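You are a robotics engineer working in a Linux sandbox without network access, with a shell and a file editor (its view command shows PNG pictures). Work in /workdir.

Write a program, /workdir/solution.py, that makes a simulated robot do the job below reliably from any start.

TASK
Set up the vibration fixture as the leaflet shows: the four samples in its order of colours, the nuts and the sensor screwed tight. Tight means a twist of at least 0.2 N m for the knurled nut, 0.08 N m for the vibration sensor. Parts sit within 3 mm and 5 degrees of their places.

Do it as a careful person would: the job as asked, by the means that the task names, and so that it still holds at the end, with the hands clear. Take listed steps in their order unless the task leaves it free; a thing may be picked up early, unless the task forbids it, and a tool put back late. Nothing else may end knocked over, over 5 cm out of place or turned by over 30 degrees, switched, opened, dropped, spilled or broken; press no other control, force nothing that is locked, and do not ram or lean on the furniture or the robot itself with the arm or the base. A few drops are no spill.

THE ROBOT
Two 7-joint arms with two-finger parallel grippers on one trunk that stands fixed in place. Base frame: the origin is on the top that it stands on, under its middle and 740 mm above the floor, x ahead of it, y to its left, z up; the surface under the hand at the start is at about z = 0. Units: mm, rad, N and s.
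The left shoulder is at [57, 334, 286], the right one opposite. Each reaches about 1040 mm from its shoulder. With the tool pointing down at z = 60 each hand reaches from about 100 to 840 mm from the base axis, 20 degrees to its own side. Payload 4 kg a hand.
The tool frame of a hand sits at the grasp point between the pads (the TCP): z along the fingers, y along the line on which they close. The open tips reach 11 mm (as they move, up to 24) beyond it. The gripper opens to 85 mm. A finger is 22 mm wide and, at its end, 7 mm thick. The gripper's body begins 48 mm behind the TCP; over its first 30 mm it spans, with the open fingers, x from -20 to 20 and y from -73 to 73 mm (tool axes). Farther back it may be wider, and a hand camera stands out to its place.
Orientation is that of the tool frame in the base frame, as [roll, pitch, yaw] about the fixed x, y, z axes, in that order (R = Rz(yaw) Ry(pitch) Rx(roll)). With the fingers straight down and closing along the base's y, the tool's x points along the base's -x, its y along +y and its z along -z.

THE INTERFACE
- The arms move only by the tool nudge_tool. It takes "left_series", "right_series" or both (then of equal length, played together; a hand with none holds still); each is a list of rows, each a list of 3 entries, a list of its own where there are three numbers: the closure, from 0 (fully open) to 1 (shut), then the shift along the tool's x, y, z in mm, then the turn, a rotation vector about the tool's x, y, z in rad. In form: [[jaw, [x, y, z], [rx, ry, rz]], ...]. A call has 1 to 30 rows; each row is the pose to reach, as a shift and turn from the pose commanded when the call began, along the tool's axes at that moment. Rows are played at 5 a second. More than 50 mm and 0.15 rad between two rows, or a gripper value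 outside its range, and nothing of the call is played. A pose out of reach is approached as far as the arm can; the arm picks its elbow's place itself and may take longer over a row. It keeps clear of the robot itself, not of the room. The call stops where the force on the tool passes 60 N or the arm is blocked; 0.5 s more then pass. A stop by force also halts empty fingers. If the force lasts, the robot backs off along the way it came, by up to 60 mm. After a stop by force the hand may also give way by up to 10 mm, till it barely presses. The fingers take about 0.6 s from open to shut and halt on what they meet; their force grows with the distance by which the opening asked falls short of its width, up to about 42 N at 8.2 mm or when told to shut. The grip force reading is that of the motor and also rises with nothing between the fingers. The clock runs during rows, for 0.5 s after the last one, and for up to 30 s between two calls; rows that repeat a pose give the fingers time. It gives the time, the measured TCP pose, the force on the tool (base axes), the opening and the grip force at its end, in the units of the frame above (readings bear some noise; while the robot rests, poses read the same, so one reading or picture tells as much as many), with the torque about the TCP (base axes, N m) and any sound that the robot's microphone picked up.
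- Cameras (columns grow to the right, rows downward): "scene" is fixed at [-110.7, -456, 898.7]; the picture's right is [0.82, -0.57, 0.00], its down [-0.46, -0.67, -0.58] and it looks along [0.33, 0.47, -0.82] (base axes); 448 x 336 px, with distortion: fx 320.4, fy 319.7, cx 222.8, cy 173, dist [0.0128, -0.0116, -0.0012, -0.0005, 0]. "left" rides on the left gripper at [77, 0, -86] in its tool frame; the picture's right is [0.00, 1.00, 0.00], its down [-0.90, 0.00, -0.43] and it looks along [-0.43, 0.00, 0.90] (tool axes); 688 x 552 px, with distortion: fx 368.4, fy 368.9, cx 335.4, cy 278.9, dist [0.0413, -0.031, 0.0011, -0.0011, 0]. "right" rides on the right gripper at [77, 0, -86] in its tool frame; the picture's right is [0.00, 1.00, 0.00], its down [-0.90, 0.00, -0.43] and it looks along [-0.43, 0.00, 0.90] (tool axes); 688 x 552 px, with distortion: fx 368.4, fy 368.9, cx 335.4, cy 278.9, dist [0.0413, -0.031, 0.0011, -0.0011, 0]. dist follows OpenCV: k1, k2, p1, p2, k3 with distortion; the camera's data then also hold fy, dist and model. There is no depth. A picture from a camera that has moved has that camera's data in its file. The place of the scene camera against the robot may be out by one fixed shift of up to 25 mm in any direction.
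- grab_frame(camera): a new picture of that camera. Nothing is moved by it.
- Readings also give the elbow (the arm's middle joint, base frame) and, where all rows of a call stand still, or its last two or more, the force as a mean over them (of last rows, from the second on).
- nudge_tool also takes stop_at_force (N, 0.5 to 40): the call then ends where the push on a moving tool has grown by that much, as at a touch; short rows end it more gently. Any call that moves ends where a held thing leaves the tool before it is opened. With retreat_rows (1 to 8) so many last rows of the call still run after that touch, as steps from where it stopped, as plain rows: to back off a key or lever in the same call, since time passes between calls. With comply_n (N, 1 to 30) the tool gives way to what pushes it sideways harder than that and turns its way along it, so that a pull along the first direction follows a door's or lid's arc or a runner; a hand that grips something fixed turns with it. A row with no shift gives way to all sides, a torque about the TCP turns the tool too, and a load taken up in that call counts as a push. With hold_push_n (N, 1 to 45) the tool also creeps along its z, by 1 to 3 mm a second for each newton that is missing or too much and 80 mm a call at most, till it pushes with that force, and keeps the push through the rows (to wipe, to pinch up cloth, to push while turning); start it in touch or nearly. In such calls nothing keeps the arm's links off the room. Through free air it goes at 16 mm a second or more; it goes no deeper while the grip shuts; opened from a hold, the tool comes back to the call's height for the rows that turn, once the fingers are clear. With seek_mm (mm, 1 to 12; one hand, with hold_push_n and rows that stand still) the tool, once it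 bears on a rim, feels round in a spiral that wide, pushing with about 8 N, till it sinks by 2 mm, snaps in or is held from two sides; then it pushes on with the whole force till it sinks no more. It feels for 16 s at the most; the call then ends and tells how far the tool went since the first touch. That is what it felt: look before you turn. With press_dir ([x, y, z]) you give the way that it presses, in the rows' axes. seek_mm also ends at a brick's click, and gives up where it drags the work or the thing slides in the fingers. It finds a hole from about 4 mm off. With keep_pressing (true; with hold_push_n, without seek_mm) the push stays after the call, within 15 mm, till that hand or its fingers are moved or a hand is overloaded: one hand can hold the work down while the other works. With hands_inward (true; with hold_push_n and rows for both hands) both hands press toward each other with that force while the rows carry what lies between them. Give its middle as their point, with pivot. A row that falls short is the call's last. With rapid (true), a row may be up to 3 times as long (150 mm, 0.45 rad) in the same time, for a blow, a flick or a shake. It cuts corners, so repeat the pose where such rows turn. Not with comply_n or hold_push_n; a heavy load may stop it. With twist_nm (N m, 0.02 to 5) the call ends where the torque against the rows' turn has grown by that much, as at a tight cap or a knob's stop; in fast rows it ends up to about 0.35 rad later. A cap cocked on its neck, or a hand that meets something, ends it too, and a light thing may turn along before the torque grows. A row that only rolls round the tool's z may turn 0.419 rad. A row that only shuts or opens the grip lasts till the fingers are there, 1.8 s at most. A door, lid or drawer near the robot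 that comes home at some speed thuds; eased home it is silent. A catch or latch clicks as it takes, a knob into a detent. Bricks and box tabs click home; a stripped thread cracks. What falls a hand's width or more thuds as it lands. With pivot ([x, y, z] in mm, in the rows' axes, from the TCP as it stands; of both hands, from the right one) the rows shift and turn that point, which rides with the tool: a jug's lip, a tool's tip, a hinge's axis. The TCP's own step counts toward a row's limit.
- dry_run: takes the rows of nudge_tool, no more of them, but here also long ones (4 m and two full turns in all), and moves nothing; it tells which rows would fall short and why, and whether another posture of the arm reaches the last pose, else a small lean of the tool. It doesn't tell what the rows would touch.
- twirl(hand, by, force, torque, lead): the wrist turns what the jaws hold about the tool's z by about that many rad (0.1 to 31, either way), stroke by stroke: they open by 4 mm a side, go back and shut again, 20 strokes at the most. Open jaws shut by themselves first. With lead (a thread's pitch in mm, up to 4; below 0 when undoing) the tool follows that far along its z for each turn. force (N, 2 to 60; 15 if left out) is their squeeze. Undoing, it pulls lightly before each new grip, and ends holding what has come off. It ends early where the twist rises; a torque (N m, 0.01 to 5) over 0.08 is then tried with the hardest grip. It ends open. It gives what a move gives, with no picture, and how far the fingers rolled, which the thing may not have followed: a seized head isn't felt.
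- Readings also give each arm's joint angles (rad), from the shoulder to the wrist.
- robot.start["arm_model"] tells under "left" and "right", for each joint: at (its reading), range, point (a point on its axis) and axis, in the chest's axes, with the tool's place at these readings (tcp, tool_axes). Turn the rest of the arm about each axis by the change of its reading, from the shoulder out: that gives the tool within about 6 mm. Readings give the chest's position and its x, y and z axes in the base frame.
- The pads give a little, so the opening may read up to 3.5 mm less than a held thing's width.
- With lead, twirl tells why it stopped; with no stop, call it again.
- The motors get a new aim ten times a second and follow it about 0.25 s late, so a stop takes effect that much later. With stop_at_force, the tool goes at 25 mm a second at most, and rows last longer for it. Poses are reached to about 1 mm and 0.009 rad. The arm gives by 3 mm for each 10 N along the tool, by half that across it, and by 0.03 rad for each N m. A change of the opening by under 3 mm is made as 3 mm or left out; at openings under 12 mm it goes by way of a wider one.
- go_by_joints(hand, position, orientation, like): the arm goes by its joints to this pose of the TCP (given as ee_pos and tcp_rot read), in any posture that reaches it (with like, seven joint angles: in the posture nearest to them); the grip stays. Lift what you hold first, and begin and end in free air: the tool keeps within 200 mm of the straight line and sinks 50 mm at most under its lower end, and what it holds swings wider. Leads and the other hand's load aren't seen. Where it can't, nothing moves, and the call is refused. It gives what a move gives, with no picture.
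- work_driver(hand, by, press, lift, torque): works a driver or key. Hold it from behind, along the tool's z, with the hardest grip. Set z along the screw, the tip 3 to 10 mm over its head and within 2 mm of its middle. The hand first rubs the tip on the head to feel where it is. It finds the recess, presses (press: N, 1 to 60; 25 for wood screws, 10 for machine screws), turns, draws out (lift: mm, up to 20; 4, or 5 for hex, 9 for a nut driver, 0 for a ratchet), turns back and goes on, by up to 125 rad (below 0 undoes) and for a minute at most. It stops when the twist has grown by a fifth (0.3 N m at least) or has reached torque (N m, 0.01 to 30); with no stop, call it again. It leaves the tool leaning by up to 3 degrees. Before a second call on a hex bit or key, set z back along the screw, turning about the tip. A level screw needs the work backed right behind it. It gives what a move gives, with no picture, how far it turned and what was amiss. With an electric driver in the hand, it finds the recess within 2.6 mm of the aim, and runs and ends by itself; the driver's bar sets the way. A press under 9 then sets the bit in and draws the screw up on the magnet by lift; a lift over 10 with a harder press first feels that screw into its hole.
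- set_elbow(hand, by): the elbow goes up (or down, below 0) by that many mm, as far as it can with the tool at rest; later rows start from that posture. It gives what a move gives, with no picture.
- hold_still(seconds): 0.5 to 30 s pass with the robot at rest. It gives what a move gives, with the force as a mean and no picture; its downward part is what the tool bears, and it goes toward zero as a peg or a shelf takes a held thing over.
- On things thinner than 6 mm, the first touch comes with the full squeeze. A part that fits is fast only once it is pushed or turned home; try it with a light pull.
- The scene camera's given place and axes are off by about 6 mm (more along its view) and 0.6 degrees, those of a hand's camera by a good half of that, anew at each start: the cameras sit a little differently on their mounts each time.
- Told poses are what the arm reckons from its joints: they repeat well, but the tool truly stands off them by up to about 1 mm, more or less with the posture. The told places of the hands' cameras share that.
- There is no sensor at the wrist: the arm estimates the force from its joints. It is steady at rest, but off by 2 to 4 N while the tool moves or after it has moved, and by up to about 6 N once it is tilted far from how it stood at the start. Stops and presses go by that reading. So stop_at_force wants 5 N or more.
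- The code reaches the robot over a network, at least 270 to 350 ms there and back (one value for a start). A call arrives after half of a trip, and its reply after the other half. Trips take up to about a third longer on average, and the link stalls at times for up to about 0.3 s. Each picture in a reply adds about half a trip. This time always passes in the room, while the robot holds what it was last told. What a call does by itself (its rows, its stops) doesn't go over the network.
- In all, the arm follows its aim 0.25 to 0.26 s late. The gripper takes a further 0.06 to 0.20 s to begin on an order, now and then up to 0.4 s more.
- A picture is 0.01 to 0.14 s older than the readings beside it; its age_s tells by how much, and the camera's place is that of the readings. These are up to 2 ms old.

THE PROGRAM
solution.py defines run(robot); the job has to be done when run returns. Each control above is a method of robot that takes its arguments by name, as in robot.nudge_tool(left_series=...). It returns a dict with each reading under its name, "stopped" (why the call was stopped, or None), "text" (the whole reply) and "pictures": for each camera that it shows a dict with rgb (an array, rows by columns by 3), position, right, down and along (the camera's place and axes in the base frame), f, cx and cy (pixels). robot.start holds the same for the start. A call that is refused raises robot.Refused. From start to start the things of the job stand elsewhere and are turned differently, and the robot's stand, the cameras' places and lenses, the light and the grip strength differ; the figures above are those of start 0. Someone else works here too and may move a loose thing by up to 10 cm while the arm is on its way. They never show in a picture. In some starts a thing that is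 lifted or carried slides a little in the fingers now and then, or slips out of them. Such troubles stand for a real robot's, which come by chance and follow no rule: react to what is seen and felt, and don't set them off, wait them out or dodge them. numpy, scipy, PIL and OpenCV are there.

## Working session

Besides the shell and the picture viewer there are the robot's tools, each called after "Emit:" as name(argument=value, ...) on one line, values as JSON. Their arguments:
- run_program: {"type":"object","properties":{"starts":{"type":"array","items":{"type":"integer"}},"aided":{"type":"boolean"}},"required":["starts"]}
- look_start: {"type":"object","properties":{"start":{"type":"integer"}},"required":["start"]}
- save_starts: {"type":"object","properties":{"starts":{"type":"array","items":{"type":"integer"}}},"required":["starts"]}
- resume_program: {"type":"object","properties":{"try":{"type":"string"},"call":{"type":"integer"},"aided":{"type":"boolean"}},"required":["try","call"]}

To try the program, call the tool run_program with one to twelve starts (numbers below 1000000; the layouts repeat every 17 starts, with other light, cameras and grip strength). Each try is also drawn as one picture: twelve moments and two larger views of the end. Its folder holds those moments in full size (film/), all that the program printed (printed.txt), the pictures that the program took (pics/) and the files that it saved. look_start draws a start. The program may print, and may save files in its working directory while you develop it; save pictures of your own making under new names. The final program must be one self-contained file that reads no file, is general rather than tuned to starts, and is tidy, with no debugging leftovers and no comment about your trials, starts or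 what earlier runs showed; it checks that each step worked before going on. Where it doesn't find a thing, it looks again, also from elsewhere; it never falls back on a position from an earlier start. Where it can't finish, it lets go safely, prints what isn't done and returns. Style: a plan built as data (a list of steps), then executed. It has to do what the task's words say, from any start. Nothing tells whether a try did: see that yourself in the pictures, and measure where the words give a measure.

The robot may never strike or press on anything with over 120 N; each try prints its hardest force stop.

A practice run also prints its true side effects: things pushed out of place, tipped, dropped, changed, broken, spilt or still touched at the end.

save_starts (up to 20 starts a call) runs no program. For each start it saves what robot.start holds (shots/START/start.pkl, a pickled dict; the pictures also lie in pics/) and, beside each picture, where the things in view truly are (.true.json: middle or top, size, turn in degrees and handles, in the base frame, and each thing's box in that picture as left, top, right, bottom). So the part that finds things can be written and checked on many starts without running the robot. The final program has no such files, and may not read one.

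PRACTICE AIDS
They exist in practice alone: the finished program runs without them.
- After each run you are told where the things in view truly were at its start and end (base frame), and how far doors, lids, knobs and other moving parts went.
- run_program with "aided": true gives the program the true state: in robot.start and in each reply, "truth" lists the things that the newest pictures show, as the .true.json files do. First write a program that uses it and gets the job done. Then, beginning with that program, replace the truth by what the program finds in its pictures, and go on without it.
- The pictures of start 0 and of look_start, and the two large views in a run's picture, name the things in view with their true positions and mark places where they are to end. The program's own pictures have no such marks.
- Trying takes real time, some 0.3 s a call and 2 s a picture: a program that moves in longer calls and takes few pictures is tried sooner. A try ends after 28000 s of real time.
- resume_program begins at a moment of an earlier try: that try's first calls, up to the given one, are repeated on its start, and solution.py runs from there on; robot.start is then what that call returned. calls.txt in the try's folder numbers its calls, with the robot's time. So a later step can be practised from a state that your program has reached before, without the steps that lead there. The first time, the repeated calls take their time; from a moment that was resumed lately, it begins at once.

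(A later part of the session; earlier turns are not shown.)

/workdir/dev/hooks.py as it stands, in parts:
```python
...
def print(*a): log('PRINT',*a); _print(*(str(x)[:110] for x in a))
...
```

```bash
cd /workdir; cat dev/ed.py; awk '/=== STEP 8/,0' runs/013_start4/log.txt | grep -v "fit " | cut -c1-260 | head -90
```

```text
def sub(f,a,b,cnt=1):
    f=[x for x in __import__('glob').glob(f'/workdir/dev/src/{f}_*.py')][0] if len(f)==1 else f
    s=open(f).read(); assert a in s,(f,a); open(f,'w').write(s.replace(a,b,cnt))
def between(f,a,b,new):
    f=[x for x in __import__('glob').glob(f'/workdir/dev/src/{f}_*.py')][0] if len(f)==1 else f
    s=open(f).read(); i=s.index(a); j=s.index(b,i+1) if b else len(s); open(f,'w').write(s[:i]+new+s[j:])
[  544] === STEP 8 nut call 332
[  544]   move cost 1.0 stop False 1s
[  544] > take left nut [ 123. -105.    8.] grip 0
[  547] 334 nudge l11  t=631 [ 122.5 -104.9   93. ] F [-0.5  1.1 -0.4] M [-0.15  0.07 -0.09] w 85.2 
[  548] 335 PIC 80 left
[  550] 337 nudge l5  t=634 [ 124.4 -105.6   92.7] F [-1.5  0.9 -0.9] M [-0.24 -0.12 -0.12] w 85.2 
[  551] 338 PIC 81 left
[  553] 340 nudge l5  t=637 [ 124.2 -105.5   92.5] F [-0.2  1.1  0.2] M [-0.16  0.12 -0.37] w 85.2 
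[  553] 341 PIC 82 left
[  555] 343 nudge l4  t=640 [ 124.6 -105.7   92.7] F [-0.9  1.4 -0.6] M [-0.4  -0.05 -0.09] w 85.2 
[  556] 344 PIC 83 left
[  558] 346 nudge l5  t=642 [ 124.9 -105.9   92.7] F [-1.8  1.3 -1.1] M [-0.31 -0.05  0.12] w 85.2 
[  558] 347 PIC 84 left
[  559] < TROUBLE take the nut does not stay put
[  559] PRINT nut: the nut does not stay put
[  559] > recover 
[  560] 348 nudge l4 {'stop_at_force': 15} t=645 [ 125.  -105.9  112.9] F [-1.3  0.9 -1.7] M [ 0.03 -0.15 -0.19] w 85.2 
[  561] 349 nudge l4  t=646 [ 124.9 -105.2  157.1] F [-0.7  0.6 -2.1] M [-0.16  0.02 -0.24] w 85.2 
[  562]   move cost 1.0 stop False 1s
[  562] > take left nut [ 125. -106.    8.] grip 0
[  563] 351 nudge l3  t=649 [ 125.7 -106.1   92.1] F [-1.2  1.3 -0.4] M [-0.25  0.06 -0.09] w 85.2 
[  564] 352 PIC 85 left
[  566] 354 nudge l4  t=652 [ 124.8 -106.7   92.3] F [-1.5  0.9 -0.5] M [-0.35 -0.1   0.1 ] w 85.2 
[  567] 355 PIC 86 left
[  569] 357 nudge l3  t=654 [ 124.4 -106.4   92.5] F [-0.3  0.9  0.2] M [-0.17  0.13 -0.14] w 85.2 
[  570] 358 PIC 87 left
[  572] 360 nudge l5  t=657 [ 124.9 -106.6   92.6] F [-1.5  2.5 -0.8] M [-0.37 -0.11 -0.06] w 85.2 
[  572] 361 PIC 88 left
[  574] 363 nudge l4  t=659 [ 124.2 -106.6   92.5] F [-0.4  0.7 -1.4] M [-0.2   0.08 -0.1 ] w 85.2 
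[  575] 364 PIC 89 left
[  575] < TROUBLE take the nut does not stay put
[  575] PRINT nut: the nut does not stay put
[  575] > recover 
[  576] 365 nudge l4 {'stop_at_force': 15} t=662 [ 124.7 -106.9  112.5] F [-0.6  2.1 -1.7] M [-0.35 -0.06 -0.16] w 85.2 
[  577] 366 nudge l4  t=663 [ 124.2 -106.7  158. ] F [-1.1  1.3 -1.7] M [-0.25  0.01 -0.19] w 85.2 
[  578]   move cost 1.1 stop False 1s
[  578] > take left nut [ 255. -293.    8.] grip 0
[  580] 368 nudge l6  t=666 [ 255.6 -292.5   91.9] F [-2.4  0.9  0. ] M [-0.41 -0.13 -0.06] w 85.2 
[  581] 369 PIC 90 left
[  582] 370 nudge l2  t=669 [ 255.1 -292.3   92.4] F [-1.4  1.1 -0.3] M [-0.11  0.    0.11] w 40.8 
[  584] 371 nudge l14 {'stop_at_force': 10.0} t=672 [ 253.2 -291.4   27.7] F [-1.2  0.   0.9] M [ 0.    0.   -0.19] w 40.8 
[  585] 372 PIC 91 left
[  587] 373 nudge l2  t=674 [ 253.3 -291.6   28. ] F [-1.3 -0.2  0.8] M [ 0.01 -0.01 -0.19] w 25.9 
[  589] 374 nudge l6  t=676 [ 253.6 -291.    93. ] F [ 0.   0.8 -1.6] M [-0.19  0.21 -0.27] w 25.9 
[  590] 375 PIC 92 left
[  590]   HOLD [ 0.56 -0.93  0.3 ] [-0.02  0.56  0.  ] true-est knurled nut [0.33 1.76 0.71] tilt 0
[  591] 376 dry left hand would fall short: row 21, 22, 23, 24, 25, 26, 27, 28, 29, 30 (row 21: joint 3, 7 at its en
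[  592] 377 dry left hand would fall short: row 22, 23, 24, 25, 26, 27, 28, 29, 30 (row 22: joint 3, 7 at its end (1
[  592] 378 dry left hand would fall short: row 22, 23, 24, 25, 26, 27, 28, 29, 30 (row 22: joint 3, 7 at its end (1
[  593] 379 dry left hand would fall short: row 21, 22, 23, 24, 25, 26, 27, 28, 29, 30 (row 21: joint 3, 7 at its en
[  594] 380 dry left hand would fall short: row 22, 23, 24, 25, 26, 27, 28, 29, 30 (row 22: joint 3, 7 at its end (1
[  594] 381 dry left hand would fall short: row 22, 23, 24, 25, 26, 27, 28, 29, 30 (row 22: joint 3, 7 at its end (1
[  595] 382 dry left hand would fall short: row 22, 23, 24, 25, 26, 27, 28, 29, 30 (row 22: joint 3, 7 at its end (1
[  596] 383 dry left hand would fall short: row 22, 23, 24, 25, 26, 27, 28, 29, 30 (row 22: joint 3, 7 at its end (1
[  596] 384 dry left hand would fall short: row 9, 10, 11 (row 9: joint 4, 6 at its end (1 is at the shoulder); shor
[  597] 385 dry left hand would fall short: row 24, 25, 26 (row 24: joint 6 at its end (1 is at the shoulder); short
[  598] 386 dry left hand would fall short: row 15, 16, 17 (row 15: joint 3, 6 at its end (1 is at the shoulder); sh
[  599] 387 dry left hand would fall short: row 20 (row 20: joint 3, 7 at its end (1 is at the shoulder); short by 2
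[  600] 388 dry left hand would fall short: row 22 (row 22: joint 3, 7 at its end (1 is at the shoulder); short by 1
[  601] 389 dry left hand would fall short: row 24 (row 24: joint 3, 7 at its end (1 is at the shoulder); short by 2
[  601] 390 dry left hand would fall short: row 22 (row 22: joint 3, 7 at its end (1 is at the shoulder); short by 2
[  602] 391 dry left hand would fall short: row 23 (row 23: joint 3, 7 at its end (1 is at the shoulder); short by 1
[  603] 392 dry left hand would fall short: row 22 (row 22: joint 3, 7 at its end (1 is at the shoulder); short by 2
[  603] 393 dry left hand would fall short: row 30 (row 30: joint 3, 7 at its end (1 is at the shoulder); short by 1
[  605] 394 dry left hand would fall short: row 24 (row 24: joint 3, 7 at its end (1 is at the shoulder); short by 1
[  605] PRINT nut: the left hand finds no way up
[  605] > recover 
[  606] 395 nudge l2  t=687 [ 253.6 -291.1   92.6] F [ 0.   0.8 -1.4] M [-0.19  0.21 -0.27] w 25.9 
[  607] 396 nudge l3 {'stop_at_force': 15} t=688 [ 253.5 -291.   106.5] F [-1.2  1.4 -3.1] M [-0.45  0.   -0.07] w 25.9 
[  609] 397 nudge l2  t=690 [ 254.  -291.2  130.4] F [-1.3  0.3 -1.9] M [-0.3  -0.13 -0.26] w 25.9 
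[  609] > put_down [ 451.12 -160.62    7.5 ] [0. 0. 0.]
[  612] 399 nudge l8  t=692 [ 450.9 -159.9   92.6] F [-1.4  0.9 -1.4] M [-0.1  -0.11 -0.11] w 25.9 
[  613] 400 PIC 93 left
[  613]   HOLD [ 0.2  -0.14  0.31] [-0.01  0.72  0.  ] true-est knurled nut [0.84 2.05 0.3 ] tilt 1
[  615] 401 nudge l4  t=695 [ 450.9 -160.4   47.9] F [-1.4  1.2  0.6] M [-0.14 -0.3  -0.1 ] w 25.9 
[  617] 402 nudge l5 {'stop_at_force': 7.0} t=696 [ 451.  -160.9   27.9] F [-1.6  3.1  5. ] M [-0.36  0.26  0.08] w 25.9 
[  618] 403 nudge l2  t=698 [ 450.9 -160.8   27.8] F [-0.6  1.7  1.5] M [-0.35  0.21  0.1 ] w 40.8 
[  619] 404 nudge l4 {'stop_at_force': 15} t=700 [ 450.5 -160.5   45.3] F [-0.8  1.3 -0.7] M [-0.19 -0.03 -0.03] w 40.8 
[  620] 405 nudge l4  t=702 [ 450.7 -160.1   91. ] F [-0.8  0.6 -2.2] M [-0.21  0.16 -0.07] w 40.8 
[  622] 406 nudge l2  t=704 [ 450.5 -160.2   90.5] F [-0.7  0.6 -2.1] M [-0.2   0.17 -0.07] w 85.2 
[  623] 407 nudge l4 {'stop_at_force': 15} t=705 [ 450.9 -160.8  111.2] F [-0.6  0.7 -1.5] M [-0.3   0.04 -0.27] w 85.2 
[  624] 408 nudge l4  t=707 [ 450.2 -160.2  155.9] F [-2.   1.  -1.3] M [-0.35 -0.31  0.13] w 85.2 
[  624]   move cost 1.2 stop False 1s
[  624] > take left nut [ 124. -107.    8.] grip 0
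[  627] 410 nudge l8  t=710 [ 124.5 -106.1   92.3] F [ 0.  -0.8  0.3] M [ 0.1   0.14 -0.16] w 85.2 
[  628] 411 PIC 94 left
[  629] 412 nudge l2  t=713 [ 124.3 -106.2   92.2] F [ 0.  -0.8  0.3] M [ 0.09  0.05 -0.13] w 40.3 
[  631] 413 nudge l14 {'stop_at_force': 10.0} t=716 [ 123.9 -106.3   27.4] F [-1.7  1.2  2.4] M [-0.26 -0.25  0.01] w 40.3 
[  632] 414 PIC 95 left
[  634] 415 nudge l2  t=718 [ 124.  -106.5   27.6] F [-1.7  1.   2.6] M [-0.26 -0.25  0.01] w 25.7 
```

```bash
cd /workdir; awk '/=== STEP 17/,/=== STEP 18/' runs/013_start0/log.txt | cut -c1-200 | head -100
```

```text
[ 1633] === STEP 17 sensor call 731
[ 1636]   move cost 7.2 stop True 3s
[ 1636] > take left sensor [ 398. -150.   10.] grip 20
[ 1642] 733 nudge l22  t=1556 [278.5  -9.7 134.6] F [-1.8  1.5  0.4] M [-0.24 -0.14  0.1 ] w 85.3 
[ 1645] 734 nudge l22  t=1561 [ 346.5 -118.1  134.5] F [-1.5  2.8  1.9] M [-0.36  0.07 -0.3 ] w 85.3 
[ 1647] 735 nudge l6  t=1563 [ 357.7 -137.8   84.9] F [-2.5  2.6  2.1] M [-0.16 -0.18 -0.2 ] w 85.3 
[ 1648] 736 PIC 172 left
[ 1648]     fit SENSOR [-2.3   2.06  0.  ] [-0.    0.   -0.62] 0.53
[ 1648]     fit SENSOR [-1.83  0.6   0.  ] [ -0.     0.   -14.47] 0.47
[ 1648] < TROUBLE take the sensor is no longer where it was
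[ 1648] PRINT sensor: the sensor is no longer where it was
[ 1648] > recover 
[ 1649] 737 nudge l4 {'stop_at_force': 15} t=1566 [ 358.  -137.8  105.3] F [-2.5  1.2  1. ] M [ 0.02 -0.23 -0.15] w 85.3 
[ 1650] 738 nudge l4  t=1568 [ 333.5 -129.6  143. ] F [-1.3  1.5  1.3] M [-0.01 -0.2  -0.19] w 85.3 
[ 1653]   move cost 8.8 stop True 3s
[ 1653] > take right sensor [ 398. -154.   10.] grip 20
[ 1659] 740 nudge l22  t=1577 [398.5 358.1 410. ] F [-0.8  0.7  0.6] M [-0.06 -0.24 -0.06] w 85.3 
[ 1661] 741 nudge l11  t=1580 [290.9 719.9 409.6] F [-1.4 -0.2  1.9] M [ 0.07 -0.28  0.05] w 85.3 
[ 1665] 743 nudge r22  t=1586 [401.7 -70.3 408.8] F [-1.7  0.6 -0.7] M [ 0.17 -0.05 -0.09] w 85.3 
[ 1666] 744 nudge r14  t=1589 [ 432.9 -167.7  412.3] F [-2.2  1.5 -0.6] M [-0.12 -0.17 -0.02] w 85.3 
[ 1666] < TROUBLE take the right arm fell short
[ 1666] PRINT sensor: the right arm fell short
[ 1666] > recover 
[ 1670]   move cost 11.3 stop True 4s
[ 1670] > take right sensor [ 398. -154.   10.] grip 20
[ 1674] 746 nudge r8  t=1596 [ 433.1 -171.9   85.1] F [-1.3  0.   0.7] M [ 0.1  -0.04 -0.14] w 85.3 
[ 1676] 747 set_e  {'hand': 'right', 'by': 52.32899827037522} t=1598 [ 433.6 -172.1   85.6] F [-1.8  1.  -0.3] M [ 0.07 -0.04 -0.13] w 85.3 
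[ 1677] 748 PIC 173 right
[ 1677]     fit SENSOR [5.47 0.16 0.  ] [ 0.    0.   11.77] 0.30
[ 1677]     fit SENSOR [0.62 0.46 0.  ] [0.   0.   4.22] 0.70
[ 1677] < TROUBLE take the sensor is no longer where it was
[ 1677] PRINT sensor: the sensor is no longer where it was
[ 1677] > recover 
[ 1679] 749 nudge r4 {'stop_at_force': 15} t=1601 [ 433.4 -172.1  106. ] F [-1.9  0.5 -1.8] M [ 0.27 -0.04 -0.04] w 85.3 
[ 1680] 750 nudge r4  t=1603 [ 456.2 -183.3  142.4] F [-0.1  0.4 -1.5] M [ 0.19  0.28 -0.04] w 85.3 
[ 1682]   move cost 7.4 stop True 3s
[ 1682] > take left sensor [ 399. -157.   10.] grip 21
[ 1684] 751 dry right hand would fall short: row 5, 6 (row 5: joint 6 at its end (1 is at the shoulder); short by 21
[ 1688] 753 nudge r22  t=1612 [ 289.1 -720.2  410.8] F [-1.3  0.1 -1.7] M [ 0.04 -0.11 -0.15] w 85.3 
[ 1692] 755 nudge l22  t=1619 [382.9  23.6 167.3] F [-2.3  2.7  0.6] M [-0.22 -0.24 -0.23] w 85.3 
[ 1694] 756 nudge l8  t=1622 [ 349.8 -156.5   79.2] F [-3.   2.8  1.2] M [-0.27 -0.12 -0.36] w 85.3 
[ 1695] 757 PIC 174 left
[ 1695]     fit SENSOR [-0.98 -0.51  0.  ] [-0.    0.   -2.07] 0.89
[ 1695]     fit SENSOR [0.16 0.5  0.  ] [-0.    0.   -2.06] 0.89
[ 1697] 758 nudge l2  t=1625 [ 349.7 -156.4   79.1] F [-3.3  2.5  1.4] M [-0.24 -0.15 -0.31] w 32.8 
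[ 1700] 759 nudge l14 {'stop_at_force': 10.0} t=1629 [ 383.  -155.4   26.5] F [-3.1  2.6  1.2] M [-0.09 -0.33 -0.14] w 32.8 
[ 1701] 760 PIC 175 left
[ 1701]     fit SENSOR [-0.26  0.01 -0.35] [-0.    0.    0.14] 0.93
[ 1702] 761 nudge l2  t=1631 [ 382.9 -155.4   26.7] F [-3.1  2.6  1.3] M [-0.09 -0.31 -0.14] w 17.3 
[ 1704] 762 nudge l6  t=1633 [ 351.  -154.5   78.7] F [-2.   2.8  0.9] M [-0.16  0.07 -0.37] w 17.3 
[ 1705] 763 PIC 176 left
[ 1705]     fit SENSOR [ 0.01  1.07 -1.07] [-0.01  0.9  -0.04] 0.68
[ 1705]     fit SENSOR [-0.76  1.01 -0.11] [ 0.01 -1.16 -0.06] 0.80
[ 1705]   HOLD [ 0.85  1.01 -0.73] [ 0.04 -1.16  0.05] true-est vibration sensor [-0.06 -0.8   0.3 ] tilt 92
[ 1705] > put_down [ 409.85 -160.6    13.  ] [0. 0. 0.]
[ 1711] 765 nudge l22  t=1640 [ 356.9 -158.   149.4] F [-3.4  2.5  0.6] M [-0.35 -0.06 -0.26] w 17.3 
[ 1715] 766 nudge l12  t=1643 [ 359.5 -159.3   79.6] F [-2.7  2.6  0.6] M [-0.08 -0.2  -0.25] w 17.3 
[ 1716] 767 PIC 177 left
[ 1716]     fit SENSOR [-0.05 -2.13 -1.38] [-0.05 -0.55 -0.05] 0.78
[ 1716]     fit SENSOR [ 0.01 -2.12 -0.01] [-0.02 -0.05 -0.03] 0.76
[ 1716]   HOLD [ 0.83 -1.11 -0.73] [ 0.03 -1.2   0.09] true-est vibration sensor [-0.99  0.74  0.62] tilt 1
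[ 1718] 768 nudge l4  t=1645 [ 392.6 -161.3   48.1] F [-3.2  3.   0.8] M [-0.3  -0.25 -0.03] w 17.3 
[ 1721] 769 nudge l5 {'stop_at_force': 7.0} t=1648 [ 391.9 -161.9   29.7] F [-3.5  2.7  2. ] M [-0.17 -0.21 -0.06] w 17.3  stopped in row 5 (left hand): the force on the tool changed by as much as was
[ 1722] 770 nudge l2  t=1649 [ 391.9 -161.8   29.6] F [-3.4  2.7  1.2] M [-0.17 -0.19 -0.08] w 32.8 
[ 1723] 771 nudge l4 {'stop_at_force': 15} t=1651 [ 392.3 -160.9   49.6] F [-2.2  2.4  0.6] M [-0.19 -0.14 -0.32] w 32.8 
[ 1725] 772 nudge l4  t=1652 [ 359.2 -161.3   80.4] F [-2.5  2.8  0.4] M [ 0.05 -0.16 -0.23] w 32.8 
[ 1726] 773 nudge l2  t=1654 [ 359.  -161.4   80.6] F [-2.7  3.   0.6] M [ 0.04 -0.17 -0.26] w 85.3 
[ 1726]   move cost 0.1 stop False 0s
[ 1726] > take left sensor [ 410. -161.   13.] grip 0
[ 1729] 775 nudge l16  t=1659 [ 409.8 -160.5   99.8] F [-0.4  0.5  0.1] M [ 0.1  -0.27 -0.07] w 85.3 
[ 1730] 776 PIC 178 left
[ 1730]     fit SENSOR [-0.08 -1.22  0.  ] [ 0.    0.   -1.65] 0.66
[ 1730]     fit SENSOR [0.03 0.02 0.  ] [ 0.    0.   -1.76] 0.66
[ 1732] 777 nudge l2  t=1661 [ 409.7 -159.8   99.4] F [-1.   0.5  0.1] M [ 0.09 -0.4   0.01] w 32.8 
[ 1734] 778 nudge l14 {'stop_at_force': 10.0} t=1665 [ 409.7 -161.6   33.7] F [-1.3 -1.1  2.1] M [ 0.23 -0.36  0.12] w 32.4 
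[ 1735] 779 PIC 179 left
[ 1735]     fit SENSOR [ 0.47  0.54 -0.09] [ 0.    0.   -0.11] 0.66
[ 1736] 780 nudge l2  t=1667 [ 409.9 -161.6   34.3] F [-1.3 -0.7  1.7] M [ 0.18 -0.33  0.08] w 18.0 
[ 1738] 781 nudge l6  t=1669 [ 410.3 -161.1  100. ] F [-1.4 -0.3 -0.2] M [ 0.03 -0.32 -0.03] w 18.0 
[ 1739] 782 PIC 180 left
[ 1739]     fit SENSOR [ 0.02  0.25 -0.27] [-0.07 -1.54  0.05] 0.82
[ 1739]     fit SENSOR [-0.07  0.25 -0.02] [-0.07 -1.51  0.06] 0.82
[ 1739]   HOLD [ 0.74  0.25 -0.59] [ 0.07 -1.51 -0.06] true-est vibration sensor [-0.82 -0.57  0.44] tilt 0
[ 1744] 784 nudge l15  t=1674 [213.1  94.4  98.8] F [-1.1  0.3  0.7] M [-0.09 -0.27  0.11] w 18.0 
[ 1744] > line_up 
[ 1745] 785 PIC 181 left
[ 1745]     fit SENSOR [0.   0.36 0.23] [-0.04 -0.19 -0.07] 0.84
[ 1745]     fit SENSOR [0.14 0.36 0.  ] [-0.04 -0.06 -0.07] 0.82
[ 1745]   HOLD [ 0.6   0.62 -0.6 ] [ 0.1  -1.57  0.02] true-est vibration sensor [-1.58 -0.48  0.23] tilt 2
[ 1745]     fit PLATE [0.26 1.05 0.05] [0.02 0.01 0.33] 0.99
[ 1745]     fit BLOCK [ 0.13 -0.43 -0.  ] [-0.  -0.  -0.2] 0.92
[ 1747] 786 nudge l3  t=1676 [213.   94.2  81.2] F [-0.8  0.7  1.3] M [-0.08 -0.17  0.23] w 18.0 
[ 1748] 787 PIC 182 left
[ 1748]     fit SENSOR [ 0.01 -0.38 -0.5 ] [-0.05  0.62  0.11] 0.85
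[ 1748]     fit SENSOR [-0.23 -0.38 -0.01] [-0.05  0.33  0.12] 0.86
[ 1748]   HOLD [ 0.83  0.23 -0.59] [ 0.15 -1.24 -0.1 ] true-est vibration sensor [-1.59 -0.11  0.62] tilt 2
[ 1748]     fit PLATE [0.2  1.07 0.12] [ 0.12 -0.03  0.19] 0.97
[ 1748]     fit BLOCK [ 0.07 -0.39 -0.  ] [ 0.   -0.   -0.25] 0.99
[ 1750] 788 nudge l1  t=1678 [212.7  94.   82.3] F [-0.9  0.6  0.6] M [-0.05 -0.19  0.09] w 18.0 
[ 1753] 789 nudge l6 {'stop_at_force': 7.0} t=1680 [214.   94.5  75.9] F [-2.9  0.   1.4] M [ 0.05 -0.32 -0.06] w 18.0  stopped in row 6 (left hand): the force on the tool changed by as much as was as
```

```bash
cd /workdir; cat dev/sf2.py; python3 dev/sf2.py 013_start0:172 013_start0:173 013_start0:174 013_start0:178 013_start0:180 013_start0:176; grep -n "nudge l\|PIC" runs/013_start4/log.txt | wc -l; python3 - <<'E'
import pickle
P=pickle.load(open('/workdir/runs/013_start4/pics.pkl','rb'))
for i in list(range(0,106,3)): 
    r=P[i]['reading']; h=P[i]['hand']; print(i,h,r[h+'_ee_pos'],r[h+'_joint angles'],r[h+'_elbow'])
E
```

```text
exec(open('dev/lib.py').read())
ims=[]
for arg in sys.argv[1:]:
    run,i=arg.split(':'); i=int(i); P=load_pics(run); F=pickle.load(open(f'/workdir/runs/{run}/fits.pkl','rb'))
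    p=P[i]; a=A(p['hand']); a.mount=p['mount']; v=mkview(p,{p['hand']:a})
    k,name,p0,p1,su,*_=[f for f in F if f[0]==i and f[1]!='PLATE'][-1]
    sh=globals().get(name) if name!='sample' else sample_shape('red')
    u=v.project(apply(p1,sh.corners)); u=u[(u>0).all(1)&(u<(688,552)).all(1)]; c=(u.min(0)+u.max(0))/2; h=int(np.ptp(u,axis=0).max()/2)+15
    im=Image.fromarray((255*(v.rgb/255.)**0.7).astype(np.uint8)).crop((int(c[0])-h,int(c[1])-h,int(c[0])+h,int(c[1])+h)).resize((620,620),Image.BICUBIC); d=ImageDraw.Draw(im)
    pts=apply(p1,sh.outline(apply(inv(p1),[v.eye])[0])[0]); pts=pts[v.shows(pts)]
    for x,y in (v.project(pts)+.5-c.astype(int)+h)*310/h: d.point((x,y),fill=(255,0,255))
    d.text((3,3),f'{arg} {su:.2f}',fill='red'); ims.append(im)
sheet(ims,'dev/m1.png',min(3,len(ims)))
337
0 left [323.2, 24.6, 416.1] [0.332, 0.312, -0.496, 1.21, -0.122, 1.721, 1.792] [182.0, 294.9, 687.1]
3 left [270.5, 33.2, 143.7] [1.157, 0.358, 0.269, 2.03, -0.134, 0.77, -1.857] [124.9, 196.0, 678.8]
6 right [320.5, 83.1, 214.9] [-2.175, -0.548, -2.852, 1.475, -0.435, 1.262, 2.068] [171.1, -138.0, 644.0]
9 right [326.9, 67.6, 133.1] [-1.983, -0.792, -2.337, 1.576, -0.894, 1.372, -2.176] [166.9, -46.1, 578.1]
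12 right [364.4, 388.8, 296.1] [-1.772, -0.82, -2.902, 0.866, 0.222, 0.908, -1.232] [103.9, -24.1, 572.1]
15 left [-33.2, -310.4, 323.4] [1.456, 0.6, -0.565, 1.141, 0.476, 1.112, 1.131] [92.9, 96.9, 635.1]
18 right [435.3, 357.5, 293.9] [1.29, 0.927, 0.098, 0.646, 0.461, 1.166, -0.414] [159.0, -8.0, 538.1]
21 left [491.3, -156.9, 120.8] [0.702, 1.056, -0.047, 0.757, -0.23, 1.417, 1.932] [343.0, 97.9, 493.0]
24 left [422.8, 73.6, 92.4] [0.504, 0.567, 0.084, 1.915, -0.482, 0.66, 1.714] [261.1, 224.7, 639.9]
27 left [332.8, 53.7, 135.0] [0.709, 0.342, 0.113, 2.14, -0.494, 0.562, 1.37] [171.0, 242.0, 682.0]
30 left [339.0, 278.5, 235.6] [-0.264, 0.272, -0.499, 1.866, 0.066, 1.304, 2.878] [164.9, 364.9, 691.9]
33 left [317.1, 279.4, 93.2] [-0.168, 0.492, -0.433, 2.161, 0.213, 0.791, 2.768] [252.9, 369.0, 658.0]
36 left [268.4, 54.6, 134.7] [0.433, 0.286, -0.375, 2.272, -0.209, 0.424, 0.967] [167.9, 287.2, 689.9]
39 right [552.5, -301.8, 96.5] [0.264, 0.677, 0.332, 1.649, -0.274, 0.859, 1.236] [317.8, -266.0, 612.0]
42 right [302.3, 112.4, 134.7] [0.897, 0.654, -0.267, 1.543, 0.182, 0.974, 1.932] [222.9, -134.9, 621.0]
45 left [23.6, -167.4, 95.7] [1.321, 0.749, -0.525, 1.607, 0.445, 0.906, -0.11] [136.0, 56.0, 596.0]
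48 left [301.9, 69.9, 135.5] [0.806, 0.337, -0.051, 2.094, 0.079, 0.675, -0.915] [160.0, 233.0, 682.9]
51 left [450.3, -183.1, 96.1] [0.773, 1.019, -0.372, 0.941, 0.33, 1.23, 0.302] [320.0, 85.0, 508.0]
54 left [451.6, -160.5, 31.1] [0.768, 1.049, -0.291, 1.087, 0.293, 1.044, -0.035] [326.0, 80.8, 497.0]
57 left [301.0, 27.9, 83.3] [0.845, 0.515, -0.075, 2.032, 0.079, 0.585, -0.979] [200.9, 179.0, 652.0]
60 left [259.9, -208.0, 30.3] [1.18, 0.916, -0.063, 1.356, 0.066, 0.869, -1.244] [191.9, 23.1, 541.9]
63 left [301.4, -14.1, 82.8] [0.909, 0.571, -0.063, 1.911, 0.051, 0.658, -1.0] [203.9, 153.9, 640.3]
66 left [256.1, 351.1, 27.7] [-0.627, 0.717, -0.705, 2.4, 0.803, 0.588, 2.25] [278.2, 495.9, 604.9]
69 left [332.5, 54.8, 101.9] [0.204, 0.492, -0.557, 2.159, 0.145, 0.394, 0.754] [253.0, 296.9, 657.8]
72 left [215.4, 477.2, 37.1] [0.274, 0.702, 0.677, 2.491, -0.063, 0.295, -1.986] [326.0, 262.1, 605.0]
75 left [154.7, 510.6, 28.1] [-1.82, 0.684, -0.309, 2.424, -0.372, 0.391, 2.672] [-11.1, 585.2, 613.1]
78 left [267.8, 40.7, 101.9] [-1.604, -0.794, -2.379, 1.721, -0.246, 1.166, -2.279] [54.3, 26.0, 577.8]
81 left [124.4, -105.6, 92.7] [-1.44, -0.63, -2.644, 1.82, -0.408, 0.798, -1.23] [10.1, 84.0, 623.8]
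84 left [124.9, -105.9, 92.7] [-1.45, -0.625, -2.662, 1.824, -0.394, 0.787, 0.195] [12.8, 86.1, 625.2]
87 left [124.4, -106.4, 92.5] [-1.456, -0.623, -2.677, 1.822, -0.375, 0.784, 1.166] [14.2, 85.9, 626.1]
90 left [255.6, -292.5, 91.9] [-1.737, -1.054, -2.648, 0.883, -0.447, 1.297, 2.389] [103.1, -34.9, 491.0]
93 left [450.9, -159.9, 92.6] [-2.053, -0.988, -2.602, 1.052, -0.471, 1.208, 2.546] [208.1, 9.0, 515.1]
96 left [124.1, -106.3, 92.9] [-1.431, -0.634, -2.634, 1.813, -0.412, 0.805, 2.585] [8.1, 82.9, 622.9]
99 left [210.9, -161.9, 27.0] [-1.607, -0.876, -2.621, 1.592, -0.548, 0.826, 2.529] [55.0, 4.0, 553.0]
102 left [210.8, -161.6, 92.6] [-1.583, -0.77, -2.585, 1.552, -0.463, 0.955, 2.546] [47.0, 35.0, 585.9]
105 left [210.7, -160.7, 93.1] [-1.578, -0.764, -2.581, 1.562, -0.463, 0.942, 2.546] [45.0, 36.0, 587.0]
```

View /workdir/dev/m1.png

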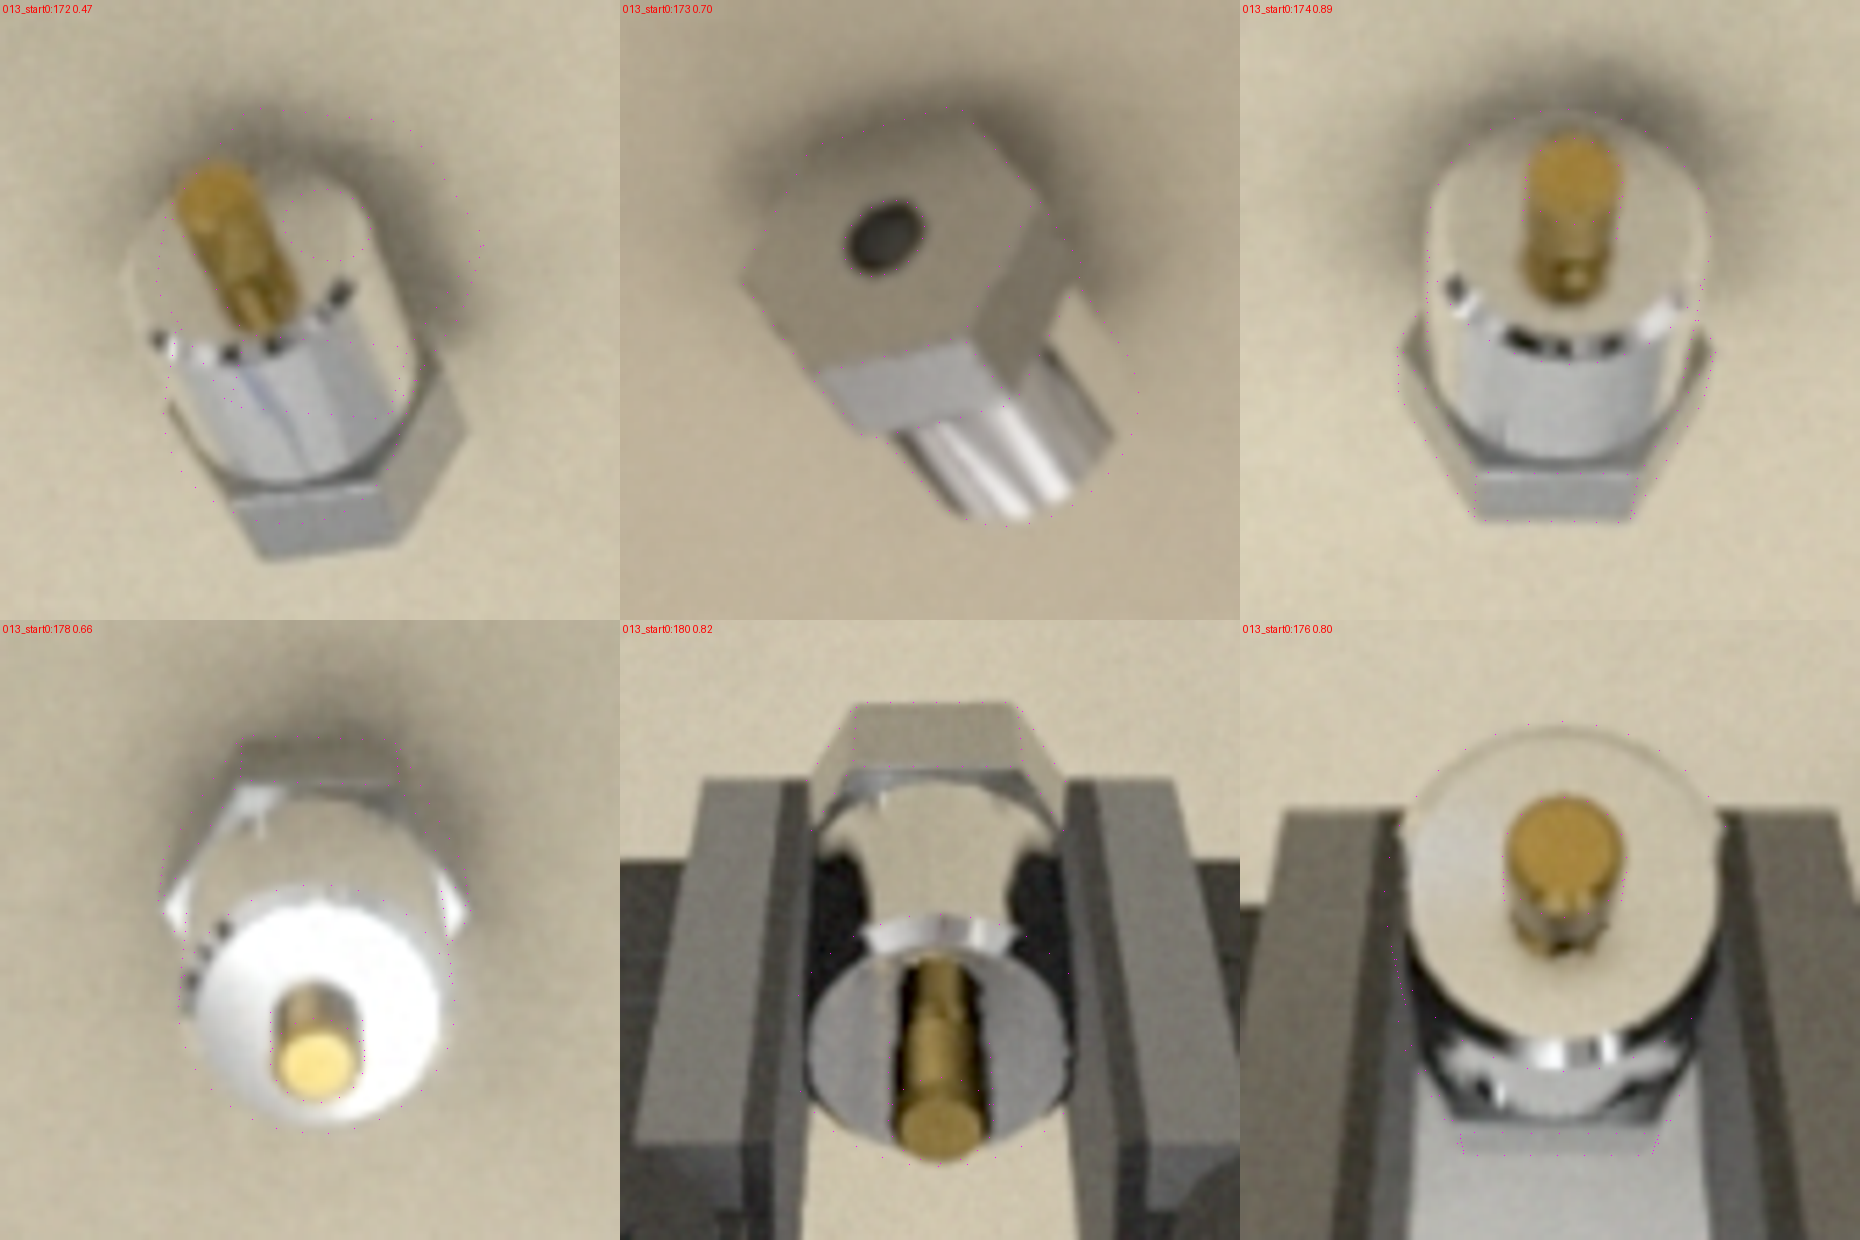

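```bash
cd /workdir; grep -h "go_by" runs/01[0-3]*/log.txt | cut -c1-330 | head -20; grep -c "set_e" runs/01[1-3]*/log.txt; head -12 runs/013_start4/calls.txt | cut -c1-200; head -24 runs/013_start4/log.txt | cut -c1-150; python3 - <<'E'
import pickle,os
for run in sorted(os.listdir('/workdir/runs')):
    if run<'011': continue
    P=pickle.load(open(f'/workdir/runs/{run}/pics.pkl','rb'))
    print(run,''.join((p['hand'][0].upper() if p['reading'][p['hand']+'_joint angles'][1]<0 else '!' if abs(p['reading'][p['hand']+'_joint angles'][2])>1.0 else p['hand'][0]) for p in P))
E
```

```text
[  139] 72 go_by  {'hand': 'right', 'position': [470.0, -180.0, 430.0]} t=152 [ 470.2 -180.2  430.4] F [-0.6  1.3 -2.4] M [-0.12 -0.21 -0.08] w 85.3 
[  151] 78 go_by  {'hand': 'left', 'position': [470.0, 180.0, 430.0]} t=163 [469.7 179.6 429.8] F [0.  1.2 1.2] M [-0.24  0.11 -0.04] w 85.3 
[  140] 70 go_by  {'hand': 'right', 'position': [470.0, -180.0, 430.0]} t=149 [ 470.1 -180.5  430.2] F [ 1.1 -0.5  0.3] M [ 0.09  0.01 -0.04] w 85.3 
[   83] 64 go_by  {'hand': 'left', 'position': [470.0, 180.0, 430.0]} t=125 [470.3 179.7 429.8] F [-0.3  1.3  2.5] M [-0.21 -0.01 -0.06] w 85.3 
[  100] 74 go_by  {'hand': 'left', 'position': [470.0, 180.0, 430.0]} t=153 [470.1 180.2 429.8] F [1.2 1.1 0.8] M [-0.22  0.1  -0.14] w 85.3 
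[  100] 70 go_by  {'hand': 'right', 'position': [470.0, -180.0, 430.0]} t=148 [ 469.7 -179.7  429.7] F [1.3 0.  0. ] M [ 0.03 -0.06 -0.05] w 85.3 
[   90] 71 go_by  {'hand': 'left', 'position': [470.0, 180.0, 430.0]} t=136 [470.3 179.9 430.4] F [-0.1  1.7 -0.1] M [-0.29  0.33 -0.15] w 85.2 
[   36] 26 go_by  {'hand': 'right', 'position': [470.0, -180.0, 430.0]} t=51 [ 470.  -180.1  430.4] F [-0.8 -0.7  2.2] M [ 0.12  0.2  -0.04] w 85.2 
[  108] 83 go_by  {'hand': 'left', 'position': [470.0, 180.0, 430.0]} t=160 [470.2 180.  430.2] F [ 1.6  0.8 -0.1] M [-0.06  0.32  0.02] w 85.2 
[   86] 64 go_by  {'hand': 'left', 'position': [470.0, 180.0, 430.0]} t=125 [470.3 179.8 430.4] F [-0.3  1.3  2.4] M [-0.19  0.06 -0.18] w 85.3 
[   92] 70 go_by  {'hand': 'left', 'position': [470.0, 180.0, 430.0]} t=135 [470.3 180.  430. ] F [-0.9  1.2 -0.4] M [-0.4   0.05 -0.12] w 85.2 
[  646] 428 go_by_joints REFUSED go_by_joints was refused: it found no way there; nothing moved
[  646] PRINT nut: go_by_joints was refused: it found no way there; nothing moved
[  686] 460 go_by_joints REFUSED go_by_joints was refused: it found no way there; nothing moved
[  686] PRINT nut: go_by_joints was refused: it found no way there; nothing moved
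[  727] 492 go_by_joints REFUSED go_by_joints was refused: it found no way there; nothing moved
[  727] PRINT nut: go_by_joints was refused: it found no way there; nothing moved
    self.skill("go_by_joints", position=origin(goal).tolist(), like=joints[strain.argmin()].tolist(),
<run_path>.Trouble: go_by_joints was refused: it found no way there; nothing moved
[  745] PRINT FAIL 8 nut Trouble('go_by_joints was refused: it found no way there; nothing moved')
runs/011_start0/log.txt:3
runs/011_start1/log.txt:1
runs/011_start13/log.txt:1
runs/011_start5/log.txt:2
runs/012_start0/log.txt:3
runs/012_start13/log.txt:1
runs/012_start4/log.txt:7
runs/012_start6/log.txt:3
runs/012_start7/log.txt:7
runs/012_start9/log.txt:3
runs/013_start0/log.txt:13
runs/013_start12/log.txt:3
runs/013_start4/log.txt:7
runs/013_start7/log.txt:7
1 1.9 s nudge_tool
2 2.9 s nudge_tool
3 3.2 s dry_run
4 7.6 s nudge_tool
5 7.9 s dry_run
6 10.1 s nudge_tool
7 10.4 s grab_frame
8 11.6 s dry_run
9 14.4 s nudge_tool
10 14.7 s grab_frame
11 15.4 s dry_run
12 20.9 s nudge_tool
[    1] 1 nudge l5  t=2 [446.9 105.1 385.5] F [ 0.2 -0.1 -0.5] M [ 0.02  0.19 -0.12] w 85.2 
[    2] 2 nudge r1  t=3 [ 395.3 -235.   384.6] F [ 0.   0.4 -0.3] M [-0.06 -0.13 -0.11] w 85.2 
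[    5] 4 nudge r17  t=8 [ 289.7 -719.8  409.8] F [ 0.  -0.1  0.1] M [-0.04  0.   -0.08] w 85.2 
[    6] 6 nudge l7  t=10 [323.2  24.6 416.1] F [ 0.4  1.1 -0.3] M [-0.27  0.17  0.01] w 85.2 
[    7] 7 PIC 0 left
[   10] 9 nudge l6  t=14 [323.3 131.3 213.8] F [-1.2 -0.5 -0.1] M [-0.14 -0.06 -0.11] w 85.2 
[   11] 10 PIC 1 left
[   14] 12 nudge l20  t=21 [282.6 -15.  220.6] F [-0.1  0.3  0.2] M [ 0.05  0.08 -0.07] w 85.2 
[   16] 13 PIC 2 left
[   18] 15 nudge l14  t=26 [270.5  33.2 143.7] F [0.1 0.  2.3] M [-0.02 -0.02  0.18] w 85.2 
[   19] 16 PIC 3 left
[   21] 18 nudge l9  t=29 [287.4  62.1 143.8] F [-1.8 -0.6  0.8] M [ 0.14 -0.14 -0.11] w 85.2 
[   22] 19 PIC 4 left
[   25] 21 nudge l22  t=35 [281.7  29.3 184.6] F [-1.4  1.3 -0.7] M [-0.2   0.04 -0.07] w 85.2 
[   27] 22 nudge l9  t=38 [278.9  16.3 201.3] F [-0.6  0.   0.3] M [-0.03  0.11 -0.2 ] w 85.2 
[   28] 23 PIC 5 left
[   31] 25 nudge l22  t=45 [304.1 675.7 410.6] F [-1.2  1.   0.8] M [-0.12 -0.1  -0.04] w 85.2 
[   32] 26 nudge l2  t=46 [289.2 720.3 410.1] F [-0.7 -0.3  0. ] M [ 0.03  0.05 -0.24] w 85.2 
[   35] 28 nudge r19  t=52 [319.8  83.1 215.1] F [1.3 0.7 1. ] M [-0.29 -0.14 -0.04] w 85.2 
[   37] 29 set_e  {'hand': 'right', 'by': 40.3805875624837} t=55 [320.5  83.1 214.9] F [2.2 0.  1. ] M [-0.16  0.36  0.11] w 85.2 
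[   37] 30 PIC 6 right
[   41] 32 nudge r20  t=61 [279.3  -7.8 219.9] F [1.7 0.9 0.4] M [-0.2   0.12  0.1 ] w 85.2 
[   42] 33 set_e  {'hand': 'right', 'by': 39.61079577603391} t=64 [279.4  -7.9 220.1] F [0.6 0.4 0.6] M [-0.09 -0.01 -0.02] w 85.2 
[   43] 34 PIC 7 right
011_start0 !lllllrrrrrrrrlllr!rrrrrrrrrrrrrrrrrrrrrrrrrrrrrrrrrrrrrlllllllllllllllllllllllll!
011_start1 rrrrrrlllllllllrlllrrrrrrrrrrrrrrrrrrrrrrrrrrrrrrrrrrrrrrrrrlllllllllllllllll!
011_start13 rrrrrrlllllllllllrrrrrrrrrrrrrrrrrrrrrrrrrrrrrrrrllllllrrrrrrllllllllllllllllllllllll!
011_start5 !lllllrrrrrrrrlllrrrllrrrrrrrrrrrrrrrrrrrrllllllllllllrrrrrrrrrrrrllllllllllll!
012_start0 !lllllrrrrrrrrlllr!rrrrrrrrrrrrrrrrrrrrrrrrrrrrrrrrrrlllllllllllllllllllllllll
012_start13 rrrrrrlllllllllllrrrrrrrrrrrrrrrrrrrrrrrrrrrrrrrrrrrrrllllllrrrrrrlllllllllllllllllllll!
012_start4 llllllRRRRRRRRlllrlllllllllllllllllrrrrrrllllllllllllllllll!l!llllllllllllllllll!l!l
012_start6 rrrrrrl!lllllllllrrrrrrrrrrllllllllllllrrrrrrrrrrrrrrrrrrlllllllllllllllll!!l!l
012_start7 llllllRRRRRRRRlllrrrrrrrrrrrrrrrrrrrrrrrrrrrrrrrrrrrrrrrrrrrllllllllrrrrrrrrrrrrrrrrrrlllllllllllll!
012_start9 rrrrrrlllllllllLLrrrrrrrrrrrrrrrllllllllllllllllllllllllllllllllllllllllllllllllllll
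013_start0 !lllllrrrrrrrrlllrrlllrrrrrrrrrrrrrrrrrrrrrrrrrrrrrrrrrrrrrrrrllllllllllllllllllllllll!l!l!!!!!!lllll!ll!!!!!!!lllll!l!!!l!!llllllll!!!!l!!!!!ll!!!!ll!!!!lll!!!l!!!l!lllllllrllllllllllllllllllllllllllll
013_start12 !lllllrrrrrrlllrrrll!llllllllllllllllrrrrrrrrrrrrrrrrr
013_start4 llllllRRRRRRRRllrrrllllllllllllllllllrrrrrrllllllllllllllllllllllllllllllllllLLLLLLLLLLLLLLLLLLLLLLLLLLLLL
013_start7 llllllRRRRRRRRlrllllrrrrrrrrrrrrrrrrrrrrrrr
```

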